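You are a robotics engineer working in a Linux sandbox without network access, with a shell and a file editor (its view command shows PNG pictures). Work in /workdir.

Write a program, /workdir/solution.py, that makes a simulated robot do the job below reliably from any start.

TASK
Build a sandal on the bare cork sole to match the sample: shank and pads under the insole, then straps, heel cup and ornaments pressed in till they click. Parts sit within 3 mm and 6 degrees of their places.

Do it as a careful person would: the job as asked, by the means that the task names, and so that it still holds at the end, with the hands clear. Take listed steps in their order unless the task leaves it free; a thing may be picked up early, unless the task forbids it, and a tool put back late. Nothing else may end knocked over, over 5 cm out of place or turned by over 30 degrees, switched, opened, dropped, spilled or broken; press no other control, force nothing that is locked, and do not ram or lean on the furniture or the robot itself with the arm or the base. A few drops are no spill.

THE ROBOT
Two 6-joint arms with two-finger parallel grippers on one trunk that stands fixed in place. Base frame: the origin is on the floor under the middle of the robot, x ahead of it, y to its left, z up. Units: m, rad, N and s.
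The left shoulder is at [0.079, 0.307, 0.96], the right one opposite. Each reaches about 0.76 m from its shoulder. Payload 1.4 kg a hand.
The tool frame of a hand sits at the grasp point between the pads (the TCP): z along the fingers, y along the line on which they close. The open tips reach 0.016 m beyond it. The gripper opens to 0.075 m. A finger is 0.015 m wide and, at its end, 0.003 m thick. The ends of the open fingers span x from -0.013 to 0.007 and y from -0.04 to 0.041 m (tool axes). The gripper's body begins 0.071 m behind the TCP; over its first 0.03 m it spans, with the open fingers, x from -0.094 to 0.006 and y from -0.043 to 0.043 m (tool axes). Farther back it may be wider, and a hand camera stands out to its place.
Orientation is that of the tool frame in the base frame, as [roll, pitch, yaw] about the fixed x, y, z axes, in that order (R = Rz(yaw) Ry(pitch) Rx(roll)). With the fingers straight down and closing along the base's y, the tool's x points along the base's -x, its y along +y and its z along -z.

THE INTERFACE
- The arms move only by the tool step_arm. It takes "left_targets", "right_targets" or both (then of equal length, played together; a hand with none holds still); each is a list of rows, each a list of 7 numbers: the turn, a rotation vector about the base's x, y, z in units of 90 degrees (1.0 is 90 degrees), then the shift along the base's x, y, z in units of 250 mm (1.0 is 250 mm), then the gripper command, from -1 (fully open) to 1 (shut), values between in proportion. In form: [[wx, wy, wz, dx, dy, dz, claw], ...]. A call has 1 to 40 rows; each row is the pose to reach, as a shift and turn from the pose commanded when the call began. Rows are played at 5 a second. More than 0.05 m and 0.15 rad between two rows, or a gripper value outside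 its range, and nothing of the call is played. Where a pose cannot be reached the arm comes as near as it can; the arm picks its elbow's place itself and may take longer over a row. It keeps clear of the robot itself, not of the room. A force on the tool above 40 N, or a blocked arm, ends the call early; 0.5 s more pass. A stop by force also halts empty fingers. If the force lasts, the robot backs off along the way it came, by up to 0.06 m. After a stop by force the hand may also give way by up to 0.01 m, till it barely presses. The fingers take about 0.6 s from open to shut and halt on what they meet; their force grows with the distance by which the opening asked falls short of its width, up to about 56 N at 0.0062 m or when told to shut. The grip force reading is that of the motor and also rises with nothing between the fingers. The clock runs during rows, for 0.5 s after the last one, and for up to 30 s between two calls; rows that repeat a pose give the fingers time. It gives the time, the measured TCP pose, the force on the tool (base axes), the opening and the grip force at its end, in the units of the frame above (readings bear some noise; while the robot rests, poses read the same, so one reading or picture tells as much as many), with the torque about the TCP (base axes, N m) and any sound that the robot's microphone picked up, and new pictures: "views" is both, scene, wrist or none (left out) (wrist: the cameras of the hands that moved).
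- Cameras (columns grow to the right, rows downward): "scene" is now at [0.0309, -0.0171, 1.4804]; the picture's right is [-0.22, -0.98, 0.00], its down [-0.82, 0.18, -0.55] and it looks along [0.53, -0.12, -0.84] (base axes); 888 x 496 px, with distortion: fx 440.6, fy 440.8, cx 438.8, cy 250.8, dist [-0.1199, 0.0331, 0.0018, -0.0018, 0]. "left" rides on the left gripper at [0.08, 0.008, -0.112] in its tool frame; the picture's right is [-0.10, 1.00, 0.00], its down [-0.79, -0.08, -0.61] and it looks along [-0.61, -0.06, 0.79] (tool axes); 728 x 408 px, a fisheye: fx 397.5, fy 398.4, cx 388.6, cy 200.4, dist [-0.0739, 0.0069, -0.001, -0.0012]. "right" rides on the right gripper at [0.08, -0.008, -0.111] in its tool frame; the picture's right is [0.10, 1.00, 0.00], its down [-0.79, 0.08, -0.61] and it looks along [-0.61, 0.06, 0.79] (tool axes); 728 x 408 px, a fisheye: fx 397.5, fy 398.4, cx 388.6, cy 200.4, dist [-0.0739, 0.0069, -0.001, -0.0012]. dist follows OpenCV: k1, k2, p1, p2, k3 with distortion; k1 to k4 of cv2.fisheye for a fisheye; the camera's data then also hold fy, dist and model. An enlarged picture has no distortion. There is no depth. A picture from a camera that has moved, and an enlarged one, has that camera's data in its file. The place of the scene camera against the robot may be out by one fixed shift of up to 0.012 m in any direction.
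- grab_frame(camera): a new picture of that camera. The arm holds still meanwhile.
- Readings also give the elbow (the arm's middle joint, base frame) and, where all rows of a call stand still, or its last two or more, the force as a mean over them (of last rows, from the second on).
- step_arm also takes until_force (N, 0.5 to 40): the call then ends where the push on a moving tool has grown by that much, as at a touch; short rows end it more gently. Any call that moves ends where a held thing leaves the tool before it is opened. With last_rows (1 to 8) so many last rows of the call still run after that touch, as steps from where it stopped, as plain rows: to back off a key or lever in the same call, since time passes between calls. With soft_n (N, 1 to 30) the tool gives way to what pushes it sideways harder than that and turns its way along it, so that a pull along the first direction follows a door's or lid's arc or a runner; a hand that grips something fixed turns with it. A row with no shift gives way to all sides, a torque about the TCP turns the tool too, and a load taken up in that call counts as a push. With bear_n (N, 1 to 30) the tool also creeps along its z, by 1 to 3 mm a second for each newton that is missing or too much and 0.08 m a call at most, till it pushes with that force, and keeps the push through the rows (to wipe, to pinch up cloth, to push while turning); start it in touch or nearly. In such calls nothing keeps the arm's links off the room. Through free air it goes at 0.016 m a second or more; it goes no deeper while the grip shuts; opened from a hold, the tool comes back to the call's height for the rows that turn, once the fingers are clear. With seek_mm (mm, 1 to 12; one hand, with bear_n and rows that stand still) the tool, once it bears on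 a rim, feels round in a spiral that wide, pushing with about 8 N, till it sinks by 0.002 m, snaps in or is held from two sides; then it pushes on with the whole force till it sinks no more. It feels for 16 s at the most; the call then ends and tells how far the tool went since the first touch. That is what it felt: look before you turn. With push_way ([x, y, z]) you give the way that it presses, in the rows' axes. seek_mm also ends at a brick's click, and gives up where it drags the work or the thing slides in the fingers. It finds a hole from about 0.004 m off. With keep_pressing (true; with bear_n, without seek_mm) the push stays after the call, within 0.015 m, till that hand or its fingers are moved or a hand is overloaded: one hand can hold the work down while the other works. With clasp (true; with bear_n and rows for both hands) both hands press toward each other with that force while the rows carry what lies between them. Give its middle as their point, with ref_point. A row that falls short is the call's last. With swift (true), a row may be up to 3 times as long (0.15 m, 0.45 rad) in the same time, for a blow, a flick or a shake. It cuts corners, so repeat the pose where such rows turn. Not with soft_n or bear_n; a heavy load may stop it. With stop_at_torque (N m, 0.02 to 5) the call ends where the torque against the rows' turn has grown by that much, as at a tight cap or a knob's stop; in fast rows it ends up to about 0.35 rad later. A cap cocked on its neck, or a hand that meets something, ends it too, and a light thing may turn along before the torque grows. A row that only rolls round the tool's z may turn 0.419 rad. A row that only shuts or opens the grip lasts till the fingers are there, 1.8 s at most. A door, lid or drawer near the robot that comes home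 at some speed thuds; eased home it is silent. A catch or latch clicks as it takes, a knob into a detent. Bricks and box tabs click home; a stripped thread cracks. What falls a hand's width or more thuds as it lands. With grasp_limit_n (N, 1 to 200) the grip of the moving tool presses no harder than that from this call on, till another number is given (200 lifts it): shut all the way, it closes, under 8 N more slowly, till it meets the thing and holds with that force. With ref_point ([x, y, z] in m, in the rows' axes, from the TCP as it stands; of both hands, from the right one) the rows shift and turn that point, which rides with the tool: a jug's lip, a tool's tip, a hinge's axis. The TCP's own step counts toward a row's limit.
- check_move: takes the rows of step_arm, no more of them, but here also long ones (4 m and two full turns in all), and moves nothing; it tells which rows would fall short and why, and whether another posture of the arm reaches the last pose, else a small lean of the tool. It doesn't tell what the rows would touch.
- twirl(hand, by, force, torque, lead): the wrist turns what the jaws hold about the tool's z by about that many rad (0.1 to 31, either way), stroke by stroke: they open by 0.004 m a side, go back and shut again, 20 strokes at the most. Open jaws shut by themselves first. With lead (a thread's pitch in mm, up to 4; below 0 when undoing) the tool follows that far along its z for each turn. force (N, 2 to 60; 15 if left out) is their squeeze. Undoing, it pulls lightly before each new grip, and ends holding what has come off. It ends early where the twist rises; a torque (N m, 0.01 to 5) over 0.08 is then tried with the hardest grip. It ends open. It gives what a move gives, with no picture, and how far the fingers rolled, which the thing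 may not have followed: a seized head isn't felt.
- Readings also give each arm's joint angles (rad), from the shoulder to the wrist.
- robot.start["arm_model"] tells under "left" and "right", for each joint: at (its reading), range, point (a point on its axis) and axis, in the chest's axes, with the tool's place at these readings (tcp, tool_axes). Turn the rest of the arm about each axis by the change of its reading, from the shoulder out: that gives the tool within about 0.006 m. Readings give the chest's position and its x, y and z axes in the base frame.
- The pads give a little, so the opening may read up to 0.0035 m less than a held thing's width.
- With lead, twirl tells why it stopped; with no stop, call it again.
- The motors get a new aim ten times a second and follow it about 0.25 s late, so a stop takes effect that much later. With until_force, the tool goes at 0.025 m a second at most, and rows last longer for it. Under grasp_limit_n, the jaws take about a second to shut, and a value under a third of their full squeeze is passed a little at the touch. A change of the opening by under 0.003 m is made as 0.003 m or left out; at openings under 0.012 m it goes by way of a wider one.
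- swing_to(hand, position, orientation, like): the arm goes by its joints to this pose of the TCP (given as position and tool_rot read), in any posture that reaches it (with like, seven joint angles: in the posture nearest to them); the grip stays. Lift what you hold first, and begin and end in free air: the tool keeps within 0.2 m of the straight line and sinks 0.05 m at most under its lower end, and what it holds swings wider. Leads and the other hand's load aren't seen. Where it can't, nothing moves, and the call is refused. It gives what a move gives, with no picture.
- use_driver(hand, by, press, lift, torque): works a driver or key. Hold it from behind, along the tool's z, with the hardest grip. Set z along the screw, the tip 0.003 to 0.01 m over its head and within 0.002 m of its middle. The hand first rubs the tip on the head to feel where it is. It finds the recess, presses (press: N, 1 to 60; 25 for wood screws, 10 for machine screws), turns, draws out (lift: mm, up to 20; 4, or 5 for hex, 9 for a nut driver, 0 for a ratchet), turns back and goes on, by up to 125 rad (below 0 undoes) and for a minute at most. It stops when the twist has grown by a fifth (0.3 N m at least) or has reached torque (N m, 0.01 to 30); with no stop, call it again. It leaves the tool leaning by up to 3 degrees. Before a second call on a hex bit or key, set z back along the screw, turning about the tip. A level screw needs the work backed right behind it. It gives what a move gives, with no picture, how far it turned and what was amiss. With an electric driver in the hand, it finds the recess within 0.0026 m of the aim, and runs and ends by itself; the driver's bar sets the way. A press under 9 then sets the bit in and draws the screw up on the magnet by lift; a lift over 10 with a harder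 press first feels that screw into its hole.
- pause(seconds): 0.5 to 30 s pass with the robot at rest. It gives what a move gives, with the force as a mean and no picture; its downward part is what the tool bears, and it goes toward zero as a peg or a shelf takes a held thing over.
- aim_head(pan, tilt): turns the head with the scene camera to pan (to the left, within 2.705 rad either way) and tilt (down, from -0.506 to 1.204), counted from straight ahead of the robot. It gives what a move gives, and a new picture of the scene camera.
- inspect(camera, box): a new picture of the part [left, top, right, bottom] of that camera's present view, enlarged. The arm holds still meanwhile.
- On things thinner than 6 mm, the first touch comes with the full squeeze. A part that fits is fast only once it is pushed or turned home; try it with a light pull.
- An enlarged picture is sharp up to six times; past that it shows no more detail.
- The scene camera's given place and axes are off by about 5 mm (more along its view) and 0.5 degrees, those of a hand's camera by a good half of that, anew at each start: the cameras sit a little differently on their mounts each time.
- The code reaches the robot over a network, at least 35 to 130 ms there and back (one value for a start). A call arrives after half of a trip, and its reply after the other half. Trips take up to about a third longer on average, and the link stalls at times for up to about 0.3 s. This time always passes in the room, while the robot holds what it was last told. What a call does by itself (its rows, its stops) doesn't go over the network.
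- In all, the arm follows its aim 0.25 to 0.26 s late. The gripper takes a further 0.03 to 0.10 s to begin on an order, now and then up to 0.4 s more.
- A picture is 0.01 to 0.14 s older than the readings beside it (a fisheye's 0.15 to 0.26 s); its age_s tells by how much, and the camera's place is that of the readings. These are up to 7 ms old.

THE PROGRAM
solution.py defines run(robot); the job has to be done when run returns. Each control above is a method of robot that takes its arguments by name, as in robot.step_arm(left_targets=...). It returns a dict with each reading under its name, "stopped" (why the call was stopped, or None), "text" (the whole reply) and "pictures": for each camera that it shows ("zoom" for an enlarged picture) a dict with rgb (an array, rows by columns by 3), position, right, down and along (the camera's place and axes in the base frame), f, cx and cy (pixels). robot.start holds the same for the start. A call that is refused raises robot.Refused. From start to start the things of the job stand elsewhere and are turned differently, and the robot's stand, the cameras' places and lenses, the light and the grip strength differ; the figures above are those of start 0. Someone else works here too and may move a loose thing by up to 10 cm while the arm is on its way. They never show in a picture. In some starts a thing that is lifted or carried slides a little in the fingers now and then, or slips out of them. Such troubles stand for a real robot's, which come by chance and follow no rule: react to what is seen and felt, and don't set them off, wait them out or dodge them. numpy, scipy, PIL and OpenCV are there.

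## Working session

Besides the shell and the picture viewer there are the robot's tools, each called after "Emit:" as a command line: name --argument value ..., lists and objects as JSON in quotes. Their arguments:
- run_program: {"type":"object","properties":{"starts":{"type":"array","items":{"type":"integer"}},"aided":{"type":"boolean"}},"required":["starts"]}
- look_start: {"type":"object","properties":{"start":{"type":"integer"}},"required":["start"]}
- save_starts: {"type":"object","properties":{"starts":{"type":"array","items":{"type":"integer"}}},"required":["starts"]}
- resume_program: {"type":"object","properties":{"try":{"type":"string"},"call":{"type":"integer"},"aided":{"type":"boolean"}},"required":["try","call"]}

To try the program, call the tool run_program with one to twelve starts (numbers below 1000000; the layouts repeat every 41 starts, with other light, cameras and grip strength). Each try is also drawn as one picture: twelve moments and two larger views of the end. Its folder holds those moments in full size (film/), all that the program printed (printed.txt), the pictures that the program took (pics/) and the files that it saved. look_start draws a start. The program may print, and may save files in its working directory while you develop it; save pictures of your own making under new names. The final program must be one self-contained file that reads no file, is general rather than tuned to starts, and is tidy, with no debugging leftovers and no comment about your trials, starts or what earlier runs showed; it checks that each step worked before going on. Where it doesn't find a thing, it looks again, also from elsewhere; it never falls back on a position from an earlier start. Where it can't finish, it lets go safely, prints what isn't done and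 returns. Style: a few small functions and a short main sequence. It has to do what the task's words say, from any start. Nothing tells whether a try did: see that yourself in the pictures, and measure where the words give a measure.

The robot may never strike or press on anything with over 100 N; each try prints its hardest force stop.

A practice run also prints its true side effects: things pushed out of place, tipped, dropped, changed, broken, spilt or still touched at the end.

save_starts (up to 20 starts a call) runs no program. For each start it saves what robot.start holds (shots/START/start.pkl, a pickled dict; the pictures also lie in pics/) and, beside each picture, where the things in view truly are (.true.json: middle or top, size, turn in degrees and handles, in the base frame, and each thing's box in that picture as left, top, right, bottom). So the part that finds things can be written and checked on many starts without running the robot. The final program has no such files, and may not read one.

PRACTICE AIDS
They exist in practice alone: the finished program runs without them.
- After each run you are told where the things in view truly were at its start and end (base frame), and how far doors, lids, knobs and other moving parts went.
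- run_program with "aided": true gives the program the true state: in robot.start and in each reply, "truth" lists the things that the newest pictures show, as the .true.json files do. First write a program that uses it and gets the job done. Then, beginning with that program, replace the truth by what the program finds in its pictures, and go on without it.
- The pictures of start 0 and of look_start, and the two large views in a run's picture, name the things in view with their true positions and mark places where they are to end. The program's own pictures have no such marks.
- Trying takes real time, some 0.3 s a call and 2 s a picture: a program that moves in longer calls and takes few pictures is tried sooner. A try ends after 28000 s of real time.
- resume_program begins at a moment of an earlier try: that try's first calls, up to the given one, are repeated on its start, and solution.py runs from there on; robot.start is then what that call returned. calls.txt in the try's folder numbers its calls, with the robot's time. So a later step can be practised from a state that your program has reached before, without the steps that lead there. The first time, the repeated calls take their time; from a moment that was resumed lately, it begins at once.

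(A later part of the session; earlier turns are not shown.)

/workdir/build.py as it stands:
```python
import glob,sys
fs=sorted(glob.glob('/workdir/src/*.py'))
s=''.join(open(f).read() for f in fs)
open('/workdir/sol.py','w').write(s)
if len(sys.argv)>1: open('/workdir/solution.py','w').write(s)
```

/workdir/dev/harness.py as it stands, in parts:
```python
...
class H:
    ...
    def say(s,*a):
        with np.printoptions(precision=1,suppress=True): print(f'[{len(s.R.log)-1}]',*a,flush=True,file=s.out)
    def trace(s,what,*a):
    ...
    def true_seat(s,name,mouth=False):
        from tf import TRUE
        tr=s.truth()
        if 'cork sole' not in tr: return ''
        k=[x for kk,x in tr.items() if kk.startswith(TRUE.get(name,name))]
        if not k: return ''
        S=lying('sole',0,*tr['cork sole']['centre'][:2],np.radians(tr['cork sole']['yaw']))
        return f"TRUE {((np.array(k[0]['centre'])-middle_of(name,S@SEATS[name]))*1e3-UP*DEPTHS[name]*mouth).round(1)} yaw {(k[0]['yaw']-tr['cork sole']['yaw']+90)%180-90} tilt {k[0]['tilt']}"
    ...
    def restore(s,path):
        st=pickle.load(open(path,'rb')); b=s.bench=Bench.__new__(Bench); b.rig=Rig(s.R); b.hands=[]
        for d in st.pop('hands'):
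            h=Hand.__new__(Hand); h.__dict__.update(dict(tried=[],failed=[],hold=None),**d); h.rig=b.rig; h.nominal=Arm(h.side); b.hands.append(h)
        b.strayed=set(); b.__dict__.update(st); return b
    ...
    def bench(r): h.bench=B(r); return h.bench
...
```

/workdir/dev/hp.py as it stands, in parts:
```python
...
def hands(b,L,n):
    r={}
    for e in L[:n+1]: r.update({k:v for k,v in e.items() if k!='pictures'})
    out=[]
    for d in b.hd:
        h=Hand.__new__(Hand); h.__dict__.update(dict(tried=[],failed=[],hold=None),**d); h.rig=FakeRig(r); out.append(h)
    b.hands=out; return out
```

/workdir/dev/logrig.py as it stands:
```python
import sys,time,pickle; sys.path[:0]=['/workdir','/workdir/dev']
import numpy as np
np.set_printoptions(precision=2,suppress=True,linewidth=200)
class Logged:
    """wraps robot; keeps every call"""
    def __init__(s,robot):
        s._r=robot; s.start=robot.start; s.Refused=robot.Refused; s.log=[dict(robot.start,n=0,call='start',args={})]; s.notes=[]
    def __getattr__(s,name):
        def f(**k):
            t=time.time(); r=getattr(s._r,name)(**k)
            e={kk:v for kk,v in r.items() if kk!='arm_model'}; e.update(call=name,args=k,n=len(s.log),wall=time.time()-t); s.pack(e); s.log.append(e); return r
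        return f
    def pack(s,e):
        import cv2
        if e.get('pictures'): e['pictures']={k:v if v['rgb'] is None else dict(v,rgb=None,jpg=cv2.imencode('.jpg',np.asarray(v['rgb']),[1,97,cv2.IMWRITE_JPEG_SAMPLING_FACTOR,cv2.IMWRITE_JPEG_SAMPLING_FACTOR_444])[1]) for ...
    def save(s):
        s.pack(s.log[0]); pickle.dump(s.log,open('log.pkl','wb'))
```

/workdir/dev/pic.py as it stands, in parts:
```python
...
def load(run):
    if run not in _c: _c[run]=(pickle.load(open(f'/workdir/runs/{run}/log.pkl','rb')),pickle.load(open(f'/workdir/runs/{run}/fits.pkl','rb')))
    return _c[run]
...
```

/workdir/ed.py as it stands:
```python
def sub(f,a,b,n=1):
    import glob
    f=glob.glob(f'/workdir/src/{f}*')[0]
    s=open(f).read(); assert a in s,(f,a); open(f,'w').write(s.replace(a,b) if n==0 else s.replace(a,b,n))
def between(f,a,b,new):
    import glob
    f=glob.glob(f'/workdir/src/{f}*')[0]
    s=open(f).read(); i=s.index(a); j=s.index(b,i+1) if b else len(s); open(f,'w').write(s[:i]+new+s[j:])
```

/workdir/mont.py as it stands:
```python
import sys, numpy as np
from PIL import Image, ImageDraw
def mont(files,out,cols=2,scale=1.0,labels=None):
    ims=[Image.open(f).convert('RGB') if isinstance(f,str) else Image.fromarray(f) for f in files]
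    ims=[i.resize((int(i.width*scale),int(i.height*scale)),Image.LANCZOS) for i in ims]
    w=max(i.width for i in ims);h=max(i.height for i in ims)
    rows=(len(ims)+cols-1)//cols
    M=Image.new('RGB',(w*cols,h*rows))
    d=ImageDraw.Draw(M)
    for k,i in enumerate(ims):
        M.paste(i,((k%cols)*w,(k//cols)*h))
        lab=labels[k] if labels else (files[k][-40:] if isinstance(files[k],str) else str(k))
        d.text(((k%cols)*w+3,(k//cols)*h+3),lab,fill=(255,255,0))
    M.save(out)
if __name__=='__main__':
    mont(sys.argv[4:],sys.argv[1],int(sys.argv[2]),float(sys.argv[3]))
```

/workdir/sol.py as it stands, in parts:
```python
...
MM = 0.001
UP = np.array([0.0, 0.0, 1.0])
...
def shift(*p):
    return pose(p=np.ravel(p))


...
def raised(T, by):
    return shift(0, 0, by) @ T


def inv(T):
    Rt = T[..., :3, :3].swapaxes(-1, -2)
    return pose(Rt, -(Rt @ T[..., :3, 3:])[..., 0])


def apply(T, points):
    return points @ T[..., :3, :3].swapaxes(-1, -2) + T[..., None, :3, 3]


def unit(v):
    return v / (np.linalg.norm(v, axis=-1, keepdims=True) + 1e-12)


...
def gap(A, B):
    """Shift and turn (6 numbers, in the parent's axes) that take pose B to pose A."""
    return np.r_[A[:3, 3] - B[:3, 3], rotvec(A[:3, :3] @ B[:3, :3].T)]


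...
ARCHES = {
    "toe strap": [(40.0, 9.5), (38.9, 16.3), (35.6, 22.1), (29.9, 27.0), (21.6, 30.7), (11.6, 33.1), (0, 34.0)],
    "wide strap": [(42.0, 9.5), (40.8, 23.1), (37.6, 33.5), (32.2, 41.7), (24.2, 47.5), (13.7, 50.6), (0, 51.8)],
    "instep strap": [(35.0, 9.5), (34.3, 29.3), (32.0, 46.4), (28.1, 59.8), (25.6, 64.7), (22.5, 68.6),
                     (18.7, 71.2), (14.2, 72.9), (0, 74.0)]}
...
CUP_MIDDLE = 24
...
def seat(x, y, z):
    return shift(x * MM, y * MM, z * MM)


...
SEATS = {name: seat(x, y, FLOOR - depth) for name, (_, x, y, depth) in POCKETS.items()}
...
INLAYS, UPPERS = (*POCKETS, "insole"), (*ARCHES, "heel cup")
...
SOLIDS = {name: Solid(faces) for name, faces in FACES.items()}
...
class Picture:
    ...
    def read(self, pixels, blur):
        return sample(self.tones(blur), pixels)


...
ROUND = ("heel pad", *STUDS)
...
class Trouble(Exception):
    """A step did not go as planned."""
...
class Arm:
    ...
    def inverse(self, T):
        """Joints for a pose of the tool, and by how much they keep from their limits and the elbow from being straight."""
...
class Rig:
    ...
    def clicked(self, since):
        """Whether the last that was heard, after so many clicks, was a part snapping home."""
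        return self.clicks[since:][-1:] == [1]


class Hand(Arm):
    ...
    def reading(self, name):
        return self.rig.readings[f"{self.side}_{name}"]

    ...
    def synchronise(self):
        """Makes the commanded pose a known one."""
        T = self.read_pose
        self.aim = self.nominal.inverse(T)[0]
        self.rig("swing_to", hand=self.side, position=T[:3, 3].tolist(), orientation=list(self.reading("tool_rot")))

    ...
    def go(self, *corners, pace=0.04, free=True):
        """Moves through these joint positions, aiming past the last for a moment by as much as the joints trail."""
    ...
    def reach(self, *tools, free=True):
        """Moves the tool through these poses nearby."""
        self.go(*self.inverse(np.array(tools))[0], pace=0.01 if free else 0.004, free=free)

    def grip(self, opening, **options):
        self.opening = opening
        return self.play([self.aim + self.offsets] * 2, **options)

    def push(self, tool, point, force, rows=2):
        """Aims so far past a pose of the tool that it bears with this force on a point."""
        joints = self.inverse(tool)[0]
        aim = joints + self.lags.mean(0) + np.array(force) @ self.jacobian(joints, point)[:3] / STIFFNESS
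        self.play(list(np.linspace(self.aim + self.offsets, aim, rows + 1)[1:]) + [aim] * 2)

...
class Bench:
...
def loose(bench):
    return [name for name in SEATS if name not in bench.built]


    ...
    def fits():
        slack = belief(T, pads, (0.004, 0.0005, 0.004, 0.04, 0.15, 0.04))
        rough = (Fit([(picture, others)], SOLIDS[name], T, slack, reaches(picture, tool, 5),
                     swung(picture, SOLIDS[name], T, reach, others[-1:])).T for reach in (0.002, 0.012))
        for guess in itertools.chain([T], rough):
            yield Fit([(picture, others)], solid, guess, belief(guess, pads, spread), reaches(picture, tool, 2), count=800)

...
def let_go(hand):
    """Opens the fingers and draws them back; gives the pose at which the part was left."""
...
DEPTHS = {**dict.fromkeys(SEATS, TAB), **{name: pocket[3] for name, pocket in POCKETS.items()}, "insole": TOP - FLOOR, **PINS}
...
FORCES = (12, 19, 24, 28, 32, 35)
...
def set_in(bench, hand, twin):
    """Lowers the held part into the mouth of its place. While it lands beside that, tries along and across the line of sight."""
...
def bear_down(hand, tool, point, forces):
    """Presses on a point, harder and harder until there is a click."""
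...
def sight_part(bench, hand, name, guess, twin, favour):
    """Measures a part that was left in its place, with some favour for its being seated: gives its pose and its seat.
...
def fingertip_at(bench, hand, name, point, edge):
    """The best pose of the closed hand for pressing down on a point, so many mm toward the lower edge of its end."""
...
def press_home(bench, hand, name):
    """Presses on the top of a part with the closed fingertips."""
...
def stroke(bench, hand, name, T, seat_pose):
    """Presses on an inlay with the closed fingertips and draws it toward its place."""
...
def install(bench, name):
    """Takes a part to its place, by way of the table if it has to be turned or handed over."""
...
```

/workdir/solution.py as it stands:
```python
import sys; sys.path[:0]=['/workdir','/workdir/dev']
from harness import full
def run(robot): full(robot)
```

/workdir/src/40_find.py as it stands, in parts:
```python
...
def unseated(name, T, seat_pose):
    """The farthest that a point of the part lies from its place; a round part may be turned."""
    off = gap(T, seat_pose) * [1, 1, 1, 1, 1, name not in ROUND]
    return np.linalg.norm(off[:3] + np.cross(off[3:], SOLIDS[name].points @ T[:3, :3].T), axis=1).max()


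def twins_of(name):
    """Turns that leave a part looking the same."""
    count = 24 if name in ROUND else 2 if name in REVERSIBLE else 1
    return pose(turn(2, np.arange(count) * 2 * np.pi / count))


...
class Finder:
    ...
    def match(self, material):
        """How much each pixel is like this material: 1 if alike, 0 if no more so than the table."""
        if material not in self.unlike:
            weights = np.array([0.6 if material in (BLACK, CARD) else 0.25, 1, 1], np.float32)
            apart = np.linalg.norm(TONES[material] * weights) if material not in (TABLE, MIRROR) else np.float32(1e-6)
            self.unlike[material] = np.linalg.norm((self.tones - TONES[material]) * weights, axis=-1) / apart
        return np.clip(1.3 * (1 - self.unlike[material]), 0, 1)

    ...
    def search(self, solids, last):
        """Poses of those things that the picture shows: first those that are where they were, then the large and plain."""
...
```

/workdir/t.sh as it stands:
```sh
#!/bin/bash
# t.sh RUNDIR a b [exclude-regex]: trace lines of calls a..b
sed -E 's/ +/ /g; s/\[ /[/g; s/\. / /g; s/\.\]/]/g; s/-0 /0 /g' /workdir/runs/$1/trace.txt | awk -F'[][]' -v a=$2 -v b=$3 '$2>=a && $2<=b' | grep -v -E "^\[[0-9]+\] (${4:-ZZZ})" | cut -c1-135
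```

```bash
cd /workdir && python3 - <<'E'
from ed import *
between('85','def stroke(','def install(','''def stroke(bench, hand, name, T, seat_pose):
    """Presses on an inlay with the closed fingertips, where it lies farthest from its place, and draws it toward that."""
    half = SOLIDS[name].high * (SOLIDS[name].high == SOLIDS[name].high.max()) * (name not in ROUND)
    spots = np.outer((0, -0.65, 0.65), half) + SOLIDS[name].high * UP
    ways = (apply(seat_pose, spots) - apply(T, spots) + 0.01 * T[:3, 2]) * [1, 1, 0]
    best = np.argmax(np.linalg.norm(ways, axis=1) * (1.4, 1, 1))
    top, way = apply(T, spots)[best], ways[best]
    back, tool = hand.joints, fingertip_at(bench, hand, name, top, 7.7)
    hand.grip(0)
    hand.reach(raised(tool, 0.02), raised(tool, 0.006))
    hand.reach(raised(tool, -0.003), free=False)
    hand.push(raised(hand.tool, -0.002), top, -2.5 * UP, 1)
    start = hand.tool
    for drag in np.arange(0.5, 5.1, 0.5):
        hand.push(shift(way) @ start, top, drag * unit(way) - 3 * UP, 1)
        trace("stroke", round(drag, 1), best, way * 1e3, (hand.tool - start)[:3, 3] * 1e3, hand.reading("ft_force"))
        if (hand.tool - start)[:3, 3] @ unit(way) > np.linalg.norm(way) + 1 * MM:
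            break
    hand.push(hand.tool, top, -6 * UP)
    hand.push(hand.tool, top, 0 * UP, 1)
    hand.go(hand.inverse(raised(hand.tool, 0.012))[0], back, pace=0.02)


def coax(bench, hand, name, T, twin):
    """Strokes an inlay that was left at T until it lies down in its hollow."""
    for tries in range(9):
        if tries:
            stroke(bench, hand, name, T, seat_pose)
        T, seat_pose = sight_part(bench, hand, name, T, twin, 0.08 + 0.03 * tries * (name in ROUND))
        trace("unseated", unseated(name, T, seat_pose) * 1e3)
        if unseated(name, T, seat_pose) < (1.8 + 0.1 * tries) * MM:
            return
    raise Trouble(f"the {name} does not sit right")


def fit_in(bench, hand, twin):
    """Puts the held part into its place, and sees that it sits there and, unless it is an inlay, has clicked."""
    name, before = hand.held, len(bench.rig.clicks)
    mouth = set_in(bench, hand, twin)
    if name in INLAYS:
        return coax(bench, hand, name, let_go(hand), twin)
    if name in UPPERS and not bench.rig.clicked(before):
        hand.grip(0, grasp_limit_n=30 if name in ARCHES else 45)
        middle = mouth @ seat(0, CUP_MIDDLE if name == "heel cup" else 0, 0)
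        bear_down(hand, raised(mouth, -DEPTHS[name] * MM) @ inv(hand.hold), middle[:3, 3], FORCES[:5])
    T = let_go(hand)
    for tries in range(4):
        if not bench.rig.clicked(before):
            T, seat_pose = sight_part(bench, hand, name, T, twin, 0.08 + 0.03 * tries * (name in ROUND))
            trace("unseated", unseated(name, T, seat_pose) * 1e3)
            if unseated(name, T, seat_pose) > 0.008 or name == "heel cup":
                break
            press_home(bench, hand, name)
    if not bench.rig.clicked(before):
        raise Trouble(f"the {name} does not sit right")


''')
E
python3 build.py; cat > dev/res2.py <<'E'
import sys
run,n,side,body=sys.argv[1:5]
import glob
k=max(k for k in (int(s.split('state')[-1][:-4]) for s in glob.glob(f'/workdir/runs/{run}/state*.pkl')) if k<=int(n))
open('/workdir/solution.py','w').write(f'''import sys; sys.path[:0]=['/workdir','/workdir/dev']
from harness import *
def run(robot):
    h=H(robot)
    try:
        F=[f for f in pickle.load(open('/workdir/runs/{run}/fits.pkl','rb')) if f[0]<={n}]
        b=h.restore('/workdir/runs/{run}/state{k}.pkl')
        hand=b.hands['{side}'=='right']; b.poses['sole']=[f for f in F if f[1]=='sole'][-1][3]
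        for x in b.hands: x.opening=round(x.width); x.synchronise()
        name=h.current=loose(b)[0]; T=[f for f in F if f[1]=='part '+name][-1][3]
        twin=min(twins_of(name),key=lambda w:np.linalg.norm(gap(T,b.poses['sole']@SEATS[name]@w)[3:]))
        {body}
        h.say('DONE',h.true_seat(name))
    except Trouble as t: print('STOP',t)
    finally:
        h.R.save()
''')
E
python3 dev/res2.py 063_start50 214 left 'coax(b,hand,name,T,twin)'; sed -i 's/elif what in(.touch.,.down.,.aim.,.pressed.)/elif what in("touch","down","aim","pressed","unseated")/; s/what!=.pressed./what not in ("pressed","unseated")/' dev/harness.py; sed -n '214,217p' runs/063_start50/calls.txt | cut -c1-100
```

```text
214 398.7 s inspect
215 405.9 s step_arm
216 409.4 s step_arm
217 412.0 s step_arm
```

Emit:
resume_program --try "063_start50" --call 214 --aided true

```text
start 50: the program ran to its end; ended at 529 s after 67 calls; force stops 0; side effects: none; picture: runs/064_start50/film.png
truly, at the start (base frame, m): cork sole middle [0.533, 0.033, 0.757], turned -177.0 degrees; shoe shank middle [0.507, 0.289, 0.755], turned 157.0 degrees; heel pad middle [0.678, 0.275, 0.744], turned 119.0 degrees; forefoot pad middle [0.605, 0.254, 0.744], turned -142.0 degrees; leather insole middle [0.409, 0.303, 0.756], turned 175.0 degrees; heel cup middle [0.402, -0.129, 0.763], turned -131.0 degrees; toe strap middle [0.423, 0.111, 0.749], turned 119.0 degrees; wide strap middle [0.569, -0.191, 0.757], turned 9.0 degrees; instep strap middle [0.435, -0.354, 0.753], turned 64.0 degrees; small dome stud middle [0.539, -0.245, 0.747], turned 114.0 degrees; sandal buckle middle [0.643, -0.371, 0.762], turned 141.0 degrees; large dome stud middle [0.49, -0.165, 0.747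], turned 4.0 degrees; insole rest middle [0.41, 0.304, 0.747], turned -95.0 degrees; shank block middle [0.507, 0.289, 0.746], turned -113.0 degrees; vacuum flask middle [0.45, -0.77, 1.086], turned 0.0 degrees; ornament stand middle [0.614, -0.348, 0.749], turned -129.0 degrees
truly, at the end (base frame, m): cork sole middle [0.532, 0.034, 0.757], turned -177.0 degrees; shoe shank middle [0.533, 0.051, 0.768], turned 3.0 degrees; heel pad middle [0.528, 0.124, 0.766], turned 158.0 degrees; forefoot pad middle [0.534, -0.02, 0.766], turned -178.0 degrees; leather insole middle [0.532, 0.034, 0.773], turned -177.0 degrees; heel cup middle [0.402, -0.129, 0.763], turned -131.0 degrees; toe strap middle [0.423, 0.111, 0.749], turned 119.0 degrees; wide strap middle [0.569, -0.191, 0.757], turned 9.0 degrees; instep strap middle [0.435, -0.354, 0.753], turned 64.0 degrees; small dome stud middle [0.539, -0.245, 0.747], turned 114.0 degrees; sandal buckle middle [0.643, -0.371, 0.762], turned 141.0 degrees; large dome stud middle [0.49, -0.165, 0.747], turned 4.0 degrees; finished sandal middle [0.662, 0.008, 0.795], turned -176.0 degrees; shank block middle [0.507, 0.289, 0.746], turned -113.0 degrees; insole rest middle [0.41, 0.304, 0.747], turned -95.0 degrees; sample sign middle [0.69, -0.205, 0.765], turned -90.0 degrees
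```

```bash
cd /workdir && ./t.sh 064_start50 0 999 "sole|home" | cut -c1-110; python3 dev/res2.py 063_start54 210 left 'coax(b,hand,name,T,twin)'
```

```text
[3] part insole l q 0.86 n 464 [0.2 -1.1 2.4 -0.3 -1.2 0.7]
[3] unseated 3.220035293213414 TRUE [1 -3 1.9] yaw 1.0 tilt 1
[8] stroke 0.5 0 [-0.5 1.2 0 ] [0.6 1.9 -0.4] [-1.6, -0.5, 2.3]
[9] stroke 1.0 0 [-0.5 1.2 0 ] [0.6 2.1 -0.7] [-0.9, 0.0, 4.1]
[10] stroke 1.5 0 [-0.5 1.2 0 ] [0.8 2.3 -0.7] [0.9, -1.9, 3.4]
[11] stroke 2.0 0 [-0.5 1.2 0 ] [0.3 2.8 -0.9] [-0.7, -0.7, 3.9]
[15] part insole l q 0.94 n 350 [0.3 -1.7 2.9 -0.5 -1.5 0.7]
[15] unseated 4.256116653621965 TRUE [1 -2 1.9] yaw 1.0 tilt 1
[20] stroke 0.5 0 [-0.5 1.8 0 ] [0.5 1.8 -0.3] [2.0, -2.1, 3.2]
[21] stroke 1.0 0 [-0.5 1.8 0 ] [0.5 2.3 -0.5] [2.5, -1.4, 2.3]
[22] stroke 1.5 0 [-0.5 1.8 0 ] [-0.3 2.9 -1.1] [-2.6, -1.1, 3.4]
[23] stroke 2.0 0 [-0.5 1.8 0 ] [-0.6 3.4 -1 ] [-0.7, -0.5, 2.4]
[27] part insole l q 0.93 n 352 [-0.1 -0.8 2.6 -0.3 -1 0.6]
[27] unseated 3.0974218014337906 TRUE [0 -2 1.9] yaw 1.0 tilt 1
[32] stroke 0.5 0 [-0.1 0.9 0 ] [0.6 1.4 -0.4] [1.2, -1.3, 3.5]
[33] stroke 1.0 0 [-0.1 0.9 0 ] [0.6 1.9 -0.6] [0.3, -0.4, 3.4]
[34] stroke 1.5 0 [-0.1 0.9 0 ] [0.3 2.6 -0.8] [-0.7, -0.8, 2.4]
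[38] part insole l q 0.95 n 354 [-0.1 -0.7 2.6 -0.3 -0.9 0.6]
[38] unseated 2.964828025070166 TRUE [0 -2 1.9] yaw 1.0 tilt 1
[43] stroke 0.5 0 [-0.1 0.8 0 ] [0.8 1.6 -0.4] [0.5, -1.0, 2.6]
[44] stroke 1.0 0 [-0.1 0.8 0 ] [0.5 2.3 -0.7] [-1.9, -0.4, 2.4]
[48] part insole l q 0.93 n 359 [-0.1 -0.5 2.5 -0.3 -1 0.6]
[48] unseated 2.9194372960384474 TRUE [0 -1 1.9] yaw 1.0 tilt 1
[56] stroke 0.5 2 [-0.8 0.5 0 ] [-0.3 -0.4 -0.5] [1.0, -1.4, 4.6]
[57] stroke 1.0 2 [-0.8 0.5 0 ] [-0.2 0.1 -0.5] [0.7, -0.5, 4.2]
[58] stroke 1.5 2 [-0.8 0.5 0 ] [-0.2 0 -0.5] [1.9, -1.7, 4.0]
[59] stroke 2.0 2 [-0.8 0.5 0 ] [-1 -0.4 -0.8] [0.6, -0.2, 4.1]
[60] stroke 2.5 2 [-0.8 0.5 0 ] [-1.4 -0.6 -0.9] [1.5, -0.2, 4.4]
[61] stroke 3.0 2 [-0.8 0.5 0 ] [-4.8 2.9 -3.4] [0.2, -0.2, 3.8]
[67] part insole l q 0.92 n 343 [-0.7 1.2 1.1 0.3 -0.3 -0.2]
[67] unseated 1.5237314771246682 TRUE [0 0 -0.1] yaw 0.0 tilt 0
[67] DONE TRUE [0 0 -0.1] yaw 0.0 tilt 0
```

```bash
cd /workdir && python3 - <<'E'
from ed import *
sub('85','* (1.4, 1, 1))','* (1.15, 1, 1))')
sub('85','np.arange(0.5, 5.1, 0.5)','np.arange(1, 5.1, 0.5)')
sub('85','np.linalg.norm(way) + 1 * MM:','np.linalg.norm(way) + (1.5 + 0.6 * drag) * MM:')
E
python3 build.py; grep -n "part heel pad" runs/063_start41/trace.txt | head -2; grep -n "part shank" runs/063_start68/trace.txt | head -2
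```

```text
106:[168] part heel pad l q 0.92 n 486 [-2.6  2.2  6.6 12.5 15.6 -0.8]
114:[179] part heel pad l q 0.91 n 483 [-2.5  2.3  6.2 14.9 17.   0.9]
48:[96] part shank l q 0.88 n 274 [-3.8 -0.1  0.7  4.7  3.  -1.6]
54:[105] part shank l q 0.89 n 309 [-3.2 -1.  -0.3 -3.3  5.5 -0.6]
```

Emit:
resume_program --try "063_start54" --call 210 --aided true

```text
start 54: the program ran to its end; ended at 465 s after 30 calls; force stops 0; side effects: none; picture: runs/065_start54/film.png
truly, at the start (base frame, m): cork sole middle [0.45, 0.01, 0.757], turned -180.0 degrees; shoe shank middle [0.412, 0.35, 0.755], turned 168.0 degrees; heel pad middle [0.517, 0.468, 0.744], turned 97.0 degrees; forefoot pad middle [0.382, 0.458, 0.744], turned 74.0 degrees; leather insole middle [0.292, 0.415, 0.756], turned -177.0 degrees; heel cup middle [0.449, -0.325, 0.763], turned -26.0 degrees; toe strap middle [0.244, -0.272, 0.749], turned -128.0 degrees; wide strap middle [0.308, -0.05, 0.757], turned -153.0 degrees; instep strap middle [0.346, -0.315, 0.753], turned -78.0 degrees; small dome stud middle [0.237, -0.201, 0.747], turned -56.0 degrees; sandal buckle middle [0.545, -0.224, 0.762], turned 176.0 degrees; large dome stud middle [0.307, -0.169, 0.747], turned -120.0 degrees; shank block middle [0.412, 0.35, 0.746], turned -102.0 degrees; ornament stand middle [0.508, -0.222, 0.749], turned -94.0 degrees; insole rest middle [0.292, 0.416, 0.747], turned -87.0 degrees; finished sandal middle [0.576, 0.125, 0.795], turned -179.0 degrees
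truly, at the end (base frame, m): cork sole middle [0.449, 0.01, 0.757], turned -180.0 degrees; shoe shank middle [0.451, 0.027, 0.768], turned 0.0 degrees; heel pad middle [0.449, 0.1, 0.766], turned 78.0 degrees; forefoot pad middle [0.45, -0.044, 0.766], turned 1.0 degrees; leather insole middle [0.449, 0.01, 0.773], turned -179.0 degrees; heel cup middle [0.449, -0.325, 0.763], turned -26.0 degrees; toe strap middle [0.244, -0.272, 0.749], turned -128.0 degrees; wide strap middle [0.308, -0.05, 0.757], turned -153.0 degrees; instep strap middle [0.346, -0.315, 0.753], turned -78.0 degrees; small dome stud middle [0.237, -0.201, 0.747], turned -56.0 degrees; sandal buckle middle [0.545, -0.224, 0.762], turned 176.0 degrees; large dome stud middle [0.307, -0.169, 0.747], turned -120.0 degrees; finished sandal middle [0.576, 0.125, 0.795], turned -179.0 degrees; sample sign middle [0.59, -0.105, 0.765], turned -90.0 degrees; ornament stand middle [0.508, -0.222, 0.749], turned -94.0 degrees; shank block middle [0.413, 0.35, 0.746], turned -102.0 degrees
```

```bash
cd /workdir && ./t.sh 065_start54 0 999 "sole|home" | cut -c1-110; python3 dev/res2.py 063_start41 168 left 'coax(b,hand,name,T,twin)'
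```

```text
[3] part insole l q 0.95 n 459 [4.1 -2.2 3.6 -0.8 -3.8 0.8]
[3] unseated 8.247991937743388 TRUE [4 -3 2.9] yaw 1.0 tilt 4
[9] stroke 1.0 2 [-5.4 2.7 0 ] [-2.8 0.1 0 ] [2.7, -1.6, 3.8]
[10] stroke 1.5 2 [-5.4 2.7 0 ] [-3.1 0.1 -0.1] [2.0, -1.7, 4.1]
[11] stroke 2.0 2 [-5.4 2.7 0 ] [-3.2 0.1 -0.1] [1.7, -0.7, 3.5]
[12] stroke 2.5 2 [-5.4 2.7 0 ] [-3.6 0.2 -0.2] [2.2, -1.3, 4.1]
[13] stroke 3.0 2 [-5.4 2.7 0 ] [-4.9 0.7 -0.6] [3.0, -1.7, 4.8]
[14] stroke 3.5 2 [-5.4 2.7 0 ] [-12.2 5.7 -3.8] [1.5, -0.1, 3.5]
[18] part insole l q 0.97 n 343 [-0.7 0.8 1.1 -0.4 0.4 -0.2]
[18] unseated 1.9059508100006477 TRUE [0 0 -0.1] yaw 0.0 tilt 0
[24] stroke 1.0 2 [1.1 -0.3 0 ] [0.7 0.6 0.2] [-2.3, 1.3, 2.6]
[25] stroke 1.5 2 [1.1 -0.3 0 ] [1.6 0.9 0.3] [-2.7, 1.7, 1.5]
[26] stroke 2.0 2 [1.1 -0.3 0 ] [4.1 0.2 0.8] [-1.0, 0.1, 0.4]
[30] part insole l q 0.98 n 339 [-0.4 0.6 1 -0.3 0.6 0.1]
[30] unseated 1.307854722225712 TRUE [0 0 -0.1] yaw 1.0 tilt 0
[30] DONE TRUE [0 0 -0.1] yaw 1.0 tilt 0
```

Emit:
resume_program --try "063_start41" --call 168 --aided true

```text
start 41: the program ran to its end; ended at 445 s after 83 calls; force stops 0; side effects: none; picture: runs/066_start41/film.png
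truly, at the start (base frame, m): cork sole middle [0.569, -0.141, 0.757], turned -180.0 degrees; shoe shank middle [0.586, 0.181, 0.755], turned -157.0 degrees; heel pad middle [0.698, 0.248, 0.744], turned 167.0 degrees; forefoot pad middle [0.513, 0.262, 0.744], turned -31.0 degrees; leather insole middle [0.44, 0.148, 0.756], turned 174.0 degrees; heel cup middle [0.467, -0.15, 0.763], turned 0.0 degrees; toe strap middle [0.549, -0.358, 0.749], turned 146.0 degrees; wide strap middle [0.453, -0.045, 0.757], turned -147.0 degrees; instep strap middle [0.441, -0.559, 0.753], turned 77.0 degrees; small dome stud middle [0.449, -0.228, 0.747], turned 29.0 degrees; sandal buckle middle [0.673, -0.518, 0.762], turned 172.0 degrees; large dome stud middle [0.617, -0.432, 0.747], turned -72.0 degrees; insole rest middle [0.441, 0.15, 0.747], turned -96.0 degrees; shank block middle [0.586, 0.181, 0.746], turned -67.0 degrees
truly, at the end (base frame, m): cork sole middle [0.569, -0.141, 0.757], turned -180.0 degrees; shoe shank middle [0.571, -0.124, 0.768], turned 1.0 degrees; heel pad middle [0.569, -0.05, 0.772], turned 142.0 degrees; leather insole middle [0.44, 0.148, 0.756], turned 174.0 degrees; heel cup middle [0.467, -0.15, 0.763], turned 0.0 degrees; toe strap middle [0.549, -0.358, 0.749], turned 146.0 degrees; wide strap middle [0.453, -0.045, 0.757], turned -147.0 degrees; instep strap middle [0.441, -0.559, 0.753], turned 77.0 degrees; small dome stud middle [0.449, -0.228, 0.747], turned 29.0 degrees; sandal buckle middle [0.673, -0.518, 0.762], turned 172.0 degrees; large dome stud middle [0.617, -0.432, 0.747], turned -72.0 degrees; finished sandal middle [0.712, -0.136, 0.795], turned -173.0 degrees; shank block middle [0.586, 0.181, 0.746], turned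 -67.0 degrees; sample sign middle [0.74, -0.355, 0.765], turned -90.0 degrees
STOP the heel pad does not sit right
```

```bash
cd /workdir && ./t.sh 066_start41 0 999 "sole|home" | cut -c1-110 | head -50; python3 dev/res2.py 063_start68 96 left 'coax(b,hand,name,T,twin)'
```

```text
[3] part heel pad l q 0.91 n 492 [-2.9 2.4 6.8 12.8 15.6 0.4]
[3] unseated 10.624194282087117 TRUE [-0.6 0.5 6.4] yaw -41.0 tilt 20
[8] stroke 1.0 0 [-0.4 -0.3 0 ] [-2.8 -3.7 -0.6] [1.5, -1.1, 1.6]
[12] part heel pad l q 0.90 n 481 [-2.2 2.2 6 15 16.4 1.3]
[12] unseated 11.015545257306924 TRUE [-0.6 0.5 5.4] yaw -41.0 tilt 22
[17] stroke 1.0 0 [-1.2 -0.2 0 ] [-2.3 -3.8 -0.8] [1.0, 0.3, 3.3]
[18] stroke 1.5 0 [-1.2 -0.2 0 ] [-3.1 -5.2 -1 ] [0.8, -1.3, 2.4]
[22] part heel pad l q 0.90 n 483 [-2.7 2.5 6.3 15.2 16 2.1]
[22] unseated 10.80639298132528 TRUE [-0.6 0.5 5.4] yaw -41.0 tilt 22
[27] stroke 1.0 0 [-0.7 -0.5 0 ] [-3.4 -5 -0.5] [1.4, -1.3, 2.8]
[31] part heel pad l q 0.91 n 484 [-2.7 2.5 6.3 15.1 15.8 1.4]
[31] unseated 10.717258804223288 TRUE [-0.6 0.5 5.4] yaw -41.0 tilt 22
[36] stroke 1.0 0 [-0.6 -0.5 0 ] [-3.1 -3.9 -0.2] [-0.4, -0.2, 2.0]
[40] part heel pad l q 0.90 n 482 [-2.7 2.4 6.2 14.8 15.5 1.9]
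[40] unseated 10.529768805436312 TRUE [-0.6 0.5 5.4] yaw -40.0 tilt 21
[45] stroke 1.0 0 [-0.7 -0.3 0 ] [-2.8 -3.7 -0.5] [0.5, -1.1, 2.5]
[49] part heel pad l q 0.93 n 474 [-2.2 2.1 5.9 14.5 15.3 1.2]
[49] unseated 10.533402285861387 TRUE [-0.6 0.5 5.4] yaw -40.0 tilt 21
[54] stroke 1.0 0 [-1.2 0 0 ] [-2 -2.7 -0.3] [0.3, -0.7, 1.5]
[55] stroke 1.5 0 [-1.2 0 0 ] [-3.2 -4.2 -0.5] [1.8, -1.7, 2.5]
[56] stroke 2.0 0 [-1.2 0 0 ] [-4.1 -6.2 -0.8] [2.4, -1.8, 3.4]
[60] part heel pad l q 0.92 n 477 [-2.1 1.9 5.8 14.3 15.1 1.1]
[60] unseated 10.545589701421214 TRUE [-0.6 0.5 5.4] yaw -39.0 tilt 21
[65] stroke 1.0 0 [-1.3 0.1 0 ] [-2 -2.7 -0.3] [1.2, -1.2, 1.1]
[66] stroke 1.5 0 [-1.3 0.1 0 ] [-3.8 -4.7 -0.7] [0.8, 0.3, 2.9]
[67] stroke 2.0 0 [-1.3 0.1 0 ] [-4.6 -5.6 -1 ] [0.7, 0.1, 3.1]
[71] part heel pad l q 0.91 n 475 [-2.1 2 5.7 14.5 14.5 1.5]
[71] unseated 10.287732708805457 TRUE [-0.6 0.5 5.4] yaw -39.0 tilt 20
[76] stroke 1.0 0 [-1.3 0 0 ] [-1.9 -2.6 -0.5] [1.6, -1.0, 2.2]
[77] stroke 1.5 0 [-1.3 0 0 ] [-2.7 -4.7 -1 ] [0.0, -1.9, 2.1]
[78] stroke 2.0 0 [-1.3 0 0 ] [-4 -6.2 -1.2] [2.0, -1.9, 4.0]
[79] stroke 2.5 0 [-1.3 0 0 ] [-6.1 -8.2 -1.4] [-0.9, 0.7, 4.0]
[83] part heel pad l q 0.93 n 466 [-1.5 1.7 5.3 14.5 13.7 0.2]
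[83] unseated 10.158891639774584 TRUE [-0.6 0.5 5.4] yaw -38.0 tilt 20
```

Emit:
resume_program --try "063_start68" --call 96 --aided true

```text
start 68: the program ran to its end; ended at 342 s after 87 calls; force stops 0; side effects: none; picture: runs/067_start68/film.png
truly, at the start (base frame, m): cork sole middle [0.515, 0.22, 0.757], turned 93.0 degrees; shoe shank middle [0.665, 0.427, 0.755], turned 156.0 degrees; heel pad middle [0.57, 0.363, 0.744], turned 93.0 degrees; forefoot pad middle [0.633, 0.338, 0.744], turned -86.0 degrees; leather insole middle [0.463, 0.441, 0.756], turned -176.0 degrees; heel cup middle [0.505, 0.072, 0.763], turned -29.0 degrees; toe strap middle [0.411, 0.103, 0.749], turned 113.0 degrees; wide strap middle [0.492, -0.316, 0.757], turned 125.0 degrees; instep strap middle [0.449, -0.152, 0.753], turned -33.0 degrees; small dome stud middle [0.581, -0.251, 0.747], turned 87.0 degrees; sandal buckle middle [0.73, -0.157, 0.762], turned 174.0 degrees; large dome stud middle [0.545, -0.063, 0.747], turned -81.0 degrees; insole rest middle [0.464, 0.442, 0.747], turned -86.0 degrees; ornament stand middle [0.692, -0.152, 0.749], turned -96.0 degrees
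truly, at the end (base frame, m): cork sole middle [0.515, 0.22, 0.757], turned 93.0 degrees; shoe shank middle [0.523, 0.219, 0.771], turned 93.0 degrees; heel pad middle [0.57, 0.363, 0.744], turned 93.0 degrees; leather insole middle [0.463, 0.441, 0.756], turned -176.0 degrees; heel cup middle [0.505, 0.072, 0.763], turned -29.0 degrees; toe strap middle [0.411, 0.103, 0.749], turned 113.0 degrees; wide strap middle [0.492, -0.316, 0.757], turned 125.0 degrees; instep strap middle [0.449, -0.152, 0.753], turned -33.0 degrees; small dome stud middle [0.581, -0.251, 0.747], turned 87.0 degrees; sandal buckle middle [0.73, -0.157, 0.762], turned 174.0 degrees; large dome stud middle [0.545, -0.063, 0.747], turned -81.0 degrees; finished sandal middle [0.724, 0.162, 0.795], turned -180.0 degrees; shank block middle [0.665, 0.427, 0.746], turned -114.0 degrees; sample sign middle [0.74, -0.055, 0.765], turned -90.0 degrees; ornament stand middle [0.692, -0.152, 0.749], turned -96.0 degrees; vacuum flask middle [0.5, -0.62, 1.086], turned 0.0 degrees
STOP the shank does not sit right
```

```bash
cd /workdir && ./t.sh 067_start68 0 999 "sole|home" | cut -c1-110 | head -50
```

```text
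[3] part shank l q 0.89 n 301 [-4.8 -0.1 1.2 3.6 3.1 -1.8]
[3] unseated 4.499541115032053 TRUE [-13.2 0.7 4.9] yaw -2.0 tilt 7
[8] stroke 1.0 0 [3.2 -0.1 0 ] [2 0.4 -0.3] [-1.2, -0.2, 1.3]
[9] stroke 1.5 0 [3.2 -0.1 0 ] [7.5 -0.6 0.7] [-0.9, 0.7, 0.9]
[13] part shank l q 0.89 n 311 [-3.8 -1 -0.2 -3.1 5 -0.5]
[13] unseated 6.335273259501033 TRUE [-12.2 -0.3 2.9] yaw 0.0 tilt 4
[18] stroke 1.0 0 [2.4 1.4 0 ] [0.6 1.4 0.3] [-2.9, 0.1, 2.2]
[19] stroke 1.5 0 [2.4 1.4 0 ] [1.5 2.6 0.2] [-4.1, 0.9, 0.4]
[20] stroke 2.0 0 [2.4 1.4 0 ] [7.6 5.7 0.5] [-2.0, 0.0, 0.3]
[24] part shank l q 0.90 n 317 [-3.6 -0.9 -0.2 -3.2 4.9 -0.5]
[24] unseated 6.10746897819286 TRUE [-12.2 -0.3 2.9] yaw 0.0 tilt 4
[29] stroke 1.0 0 [2.1 1.2 0 ] [1.8 0.7 -0.2] [-2.5, 0.4, 0.8]
[30] stroke 1.5 0 [2.1 1.2 0 ] [4.4 2.2 0 ] [-2.6, 0.8, 0.2]
[34] part shank l q 0.90 n 300 [-3.4 -1 -0.4 -3.1 4.7 -0.4]
[34] unseated 6.069650554947211 TRUE [-11.2 -0.3 2.9] yaw 0.0 tilt 4
[39] stroke 1.0 0 [2 1.4 0 ] [1.7 1.8 0.4] [-3.4, 0.3, 1.1]
[40] stroke 1.5 0 [2 1.4 0 ] [4.5 3 -0.2] [-1.4, -0.2, 1.7]
[44] part shank l q 0.91 n 320 [-3.2 -0.9 -0.2 -3 4.9 -0.4]
[44] unseated 6.0362622363022025 TRUE [-11.2 -0.3 2.9] yaw 0.0 tilt 4
[49] stroke 1.0 0 [1.8 1.3 0 ] [0.8 1.9 0.3] [-1.9, -0.7, 1.4]
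[50] stroke 1.5 0 [1.8 1.3 0 ] [1.9 2.6 0.3] [-1.9, 0.4, 0.5]
[51] stroke 2.0 0 [1.8 1.3 0 ] [3.7 5.9 0.7] [-1.6, 0.0, 0.8]
[55] part shank l q 0.91 n 339 [-3.4 -0.8 0 -2.9 4.8 -0.4]
[55] unseated 5.790391304160461 TRUE [-10.2 -0.3 2.9] yaw 0.0 tilt 4
[60] stroke 1.0 0 [2 1.1 0 ] [0.6 1.4 0.1] [-2.3, -0.7, 1.4]
[61] stroke 1.5 0 [2 1.1 0 ] [1.6 2.8 0.2] [-1.8, 0.0, 1.0]
[62] stroke 2.0 0 [2 1.1 0 ] [3.6 5.1 0.5] [-0.8, -0.6, -0.1]
[66] part shank l q 0.91 n 343 [-3.7 -0.7 0.1 -2.9 4.7 -0.4]
[66] unseated 5.697222348741044 TRUE [-10.2 -0.3 2.9] yaw 0.0 tilt 4
[71] stroke 1.0 0 [2.3 1.1 0 ] [2.6 1.4 -0.3] [-4.1, 0.2, 1.3]
[72] stroke 1.5 0 [2.3 1.1 0 ] [4.5 2.4 -0.1] [-3.2, -0.3, 0.9]
[76] part shank l q 0.92 n 347 [-3 -0.8 0.1 -2.6 4.7 -0.3]
[76] unseated 5.360558926298953 TRUE [-9.2 -0.3 2.9] yaw 0.0 tilt 4
[81] stroke 1.0 0 [1.6 1.1 0 ] [0.4 1.9 0.1] [-1.9, 0.0, 1.1]
[82] stroke 1.5 0 [1.6 1.1 0 ] [2.2 3.8 0.1] [-1.8, 0.2, 0.4]
[83] stroke 2.0 0 [1.6 1.1 0 ] [5.5 6.1 0.8] [-0.5, 0.3, 0.3]
[87] part shank l q 0.92 n 352 [-2.8 -0.7 0.2 -2.8 4.7 -0.4]
[87] unseated 5.330615367946864 TRUE [-9.2 -0.3 2.9] yaw 0.0 tilt 4
```

```bash
cd /workdir && ./t.sh 063_start68 56 97 "calib|sample|sign|stand|heel|fore|insole|sole" | cut -c1-120 | tail -24; R=runs/063_start68; ls $R | grep -E "f00[6-9].*shank" | tr '\n' ' '; python3 mont.py v/m.png 3 0.6 $(ls $R/f00[6-9]*hold_shank.jpg | sed -n '1p;$p') $R/f0096_part_shank.jpg
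```

```text
[65] shank l q 0.76 n 456 [4 5 -1.2 1.5 0.1 1.1]
[68] felt shank [3 1.6 1.8] [1.5, 0.3, 0.7]
[71] at grasp [-1.1 -0.2 -3.3 -4.1 5.6 2.3]
[72] at grasp [-1.1 -0.4 -3.7 -0.4 6.3 -1.1]
[73] at grasp [-2.1 -0.5 -3.2 -3.6 6.1 1.3]
[74] at grasp [-2 -0.9 -3.2 -2.9 7.7 0.3]
[75] at grasp [-2 -1.8 -3.2 -2.4 12.7 -6.8]
[76] at grasp [-2.4 0.2 -2.9 -3.7 12.9 -1.5]
[78] gripped shank 13.0 13.999999999985999 25.7
[80] hold shank l q 0.64 n 657 [6.3 3.5 -3.7 -4.4 -3.7 6.9]
[82] hold shank l q 0.65 n 652 [-1.1 0.2 0.7 0.2 -0.2 0 ]
[82] aim [9.8 -3.7 -0.9 0 -2.1 -0.5] miss 11.1 tilt 0.7 TRUE [-20.2 4.7 8.9] yaw 0.0 tilt 18
[84] hold shank l q 0.65 n 659 [-1.1 0.1 0 0.1 0.4 -0.2]
[84] aim [-3.6 2.4 -3 0.1 0.5 0.1] miss 3.4 tilt 0.6 TRUE [-8.2 -0.3 9.9] yaw 0.0 tilt 18
[86] hold shank l q 0.66 n 654 [-1.6 0.4 0.9 0.3 0.2 -0.2]
[86] aim [1 0.9 -1.1 -0.1 0 0.2] miss 1.8 tilt 0.4 TRUE [-13.2 0.7 7.9] yaw 0.0 tilt 18
[88] hold shank l q 0.67 n 642 [-1.1 0.4 1.1 0.3 -0.3 -0.1]
[88] aim [-0.2 -0.3 -2.3 -0.2 0.3 0 ] miss 0.9 tilt 0.2 TRUE [-12.2 1.7 7.9] yaw 0.0 tilt 18
[90] hold shank l q 0.66 n 641 [-0.4 0 0.3 0 -0.3 -0.2]
[90] aim [-1.6 0.9 -3.1 0.1 0.7 0 ] miss 0.8 tilt 0.3 TRUE [-10.2 0.7 8.9] yaw 0.0 tilt 18
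[92] down [-1.5 -0.4 -4.4 0.1 0.2 -0.1] TRUE [-13.2 0.7 0.9] yaw -1.0 tilt 18
[96] home 0.578393881453155
[96] part shank l q 0.88 n 274 [-3.8 -0.1 0.7 4.7 3 -1.6]
[96] unseated 4.18568084669247
f0063_shank.jpg f0065_shank.jpg f0080_hold_shank.jpg f0082_hold_shank.jpg f0084_hold_shank.jpg f0086_hold_shank.jpg f0088_hold_shank.jpg f0090_hold_shank.jpg f0096_part_shank.jpg 
```

View /workdir/v/m.png

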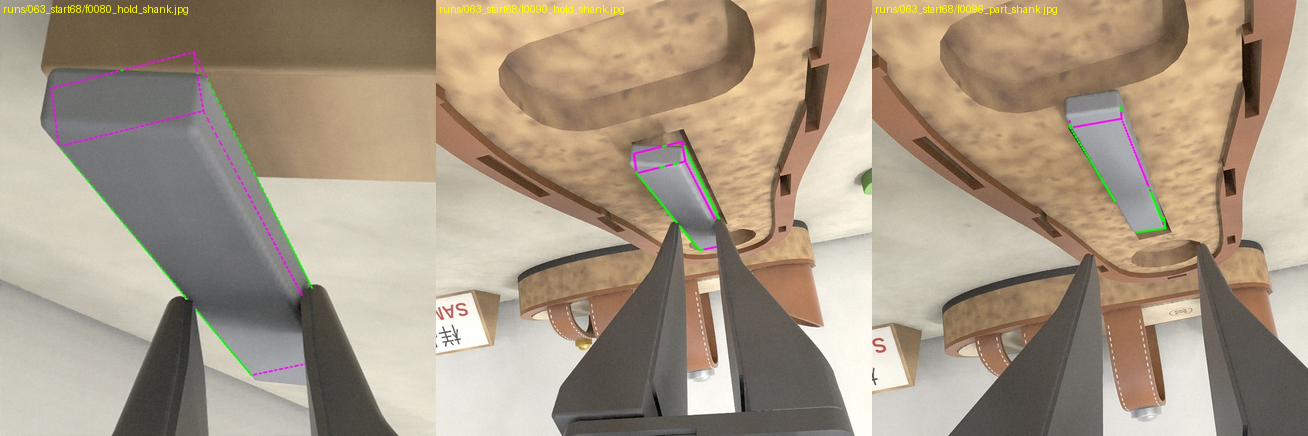

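```bash
cd /workdir && cat > dev/gstat.py <<'E'
import glob,re,sys,numpy as np,collections
Q=collections.defaultdict(list); bad=[]
for d in sorted(sum((glob.glob(f'/workdir/runs/{p}*') for p in sys.argv[1:]),[])):
    L=open(d+'/trace.txt').read().split('\n')
    for i,l in enumerate(L):
        m=re.match(r'\[(\d+)\] gripped (\D+) ([\d.]+) ([\d.]+)',l)
        if m:
            v=np.array(re.search(r'at grasp \[(.*)\]',L[i-1])[1].split(),float); q=re.search(r'hold .* q ([\d.]+)',L[i+1])
            q=float(q[1]) if q else -1; Q[m[2]].append(q)
            if v[2]<-1.2 or v[2]>1.8 or np.hypot(*v[:2])>3.3: bad.append(f"{d[14:]} {m[1]} {m[2]} {v[:3]} w {float(m[3]):.1f}/{float(m[4]):.1f} q {q}")
print('\n'.join(bad))
for k,v in Q.items(): v=np.sort([x for x in v if x>=0]); print(k,len(v),v[:7],np.median(v))
E
python3 dev/gstat.py 058 059 060 063
```

```text
058_start12 67 shank [ -2.4   0.3 -10.1] w 0.1/14.8 q 0.02
058_start12 85 shank [-2.3  2.2 -3.5] w 13.0/14.0 q 0.87
058_start12 352 instep strap [2.  0.3 1.9] w 2.2/3.5 q 0.87
058_start41 273 insole [2.4 2.4 8.1] w 63.2/64.8 q 0.93
058_start41 599 buckle [ 0.2 -0.1  2.4] w 0.0/34.5 q 0.18
058_start45 91 heel pad [-1.7  0.1 -2. ] w 33.8/35.7 q 0.87
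058_start45 213 toe strap [ 0.5 -0.7  2.3] w 3.5/5.4 q 0.81
058_start45 332 wide strap [ 2.6 -3.3  4.5] w 33.5/33.9 q 0.96
058_start45 403 instep strap [ 0.9 -1.   1.9] w 25.5/25.9 q 0.91
058_start47 201 toe strap [ 1. -2.  4.] w 17.6/17.9 q 0.96
059_start18 346 instep strap [ 0.1  1.3 -1.4] w 2.7/3.9 q 0.89
059_start20 462 insole [ 3.3  1.9 -5.2] w 0.0/64.1 q 0.0
059_start21 395 heel cup [-0.3  3.1 -2.7] w 66.9/68.1 q 0.91
060_start24 322 instep strap [-1.1  0.8 -1.5] w 2.8/3.6 q 0.86
060_start25 233 heel pad [-0.2  0.7 -2.7] w 0.0/35.7 q 0.48
060_start28 303 wide strap [ 0.4 -3.3  3. ] w 33.6/33.9 q 0.9
060_start28 550 buckle [-2.8 -0.6 -1.7] w 26.6/28.1 q 0.87
060_start29 395 instep strap [-0.5  0.4 -1.8] w 25.7/25.9 q 0.92
060_start29 518 buckle [2.7 0.8 4.5] w 27.4/28.0 q 0.87
060_start8 498 small stud [ 3.  -0.2  2. ] w 0.0/14.0 q 0.27
063_start50 372 insole [-1.2  0.8 -1.5] w 0.0/63.9 q -1
063_start54 378 insole [-0.6  0.9 -1.4] w 0.0/63.9 q -1
063_start54 402 insole [-1.4  1.3 -1.6] w 0.0/64.1 q -1
063_start68 78 shank [-2.4  0.2 -2.9] w 13.0/14.0 q 0.64
shank 44 [0.02 0.53 0.64 0.65 0.86 0.87 0.89] 0.94
heel pad 33 [0.48 0.75 0.82 0.83 0.84 0.85 0.85] 0.9
forefoot pad 37 [0.87 0.88 0.89 0.89 0.89 0.89 0.89] 0.91
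insole 33 [0.   0.74 0.76 0.8  0.81 0.83 0.85] 0.9
toe strap 78 [0.74 0.76 0.77 0.77 0.79 0.79 0.79] 0.91
wide strap 63 [0.59 0.67 0.72 0.73 0.75 0.76 0.76] 0.9
instep strap 65 [0.63 0.65 0.68 0.74 0.74 0.75 0.77] 0.88
heel cup 65 [0.04 0.26 0.73 0.75 0.78 0.79 0.8 ] 0.91
small stud 27 [0.27 0.85 0.87 0.89 0.92 0.92 0.93] 0.95
buckle 32 [0.03 0.08 0.12 0.18 0.54 0.77 0.81] 0.875
large stud 25 [0.71 0.78 0.82 0.85 0.86 0.89 0.89] 0.92
```

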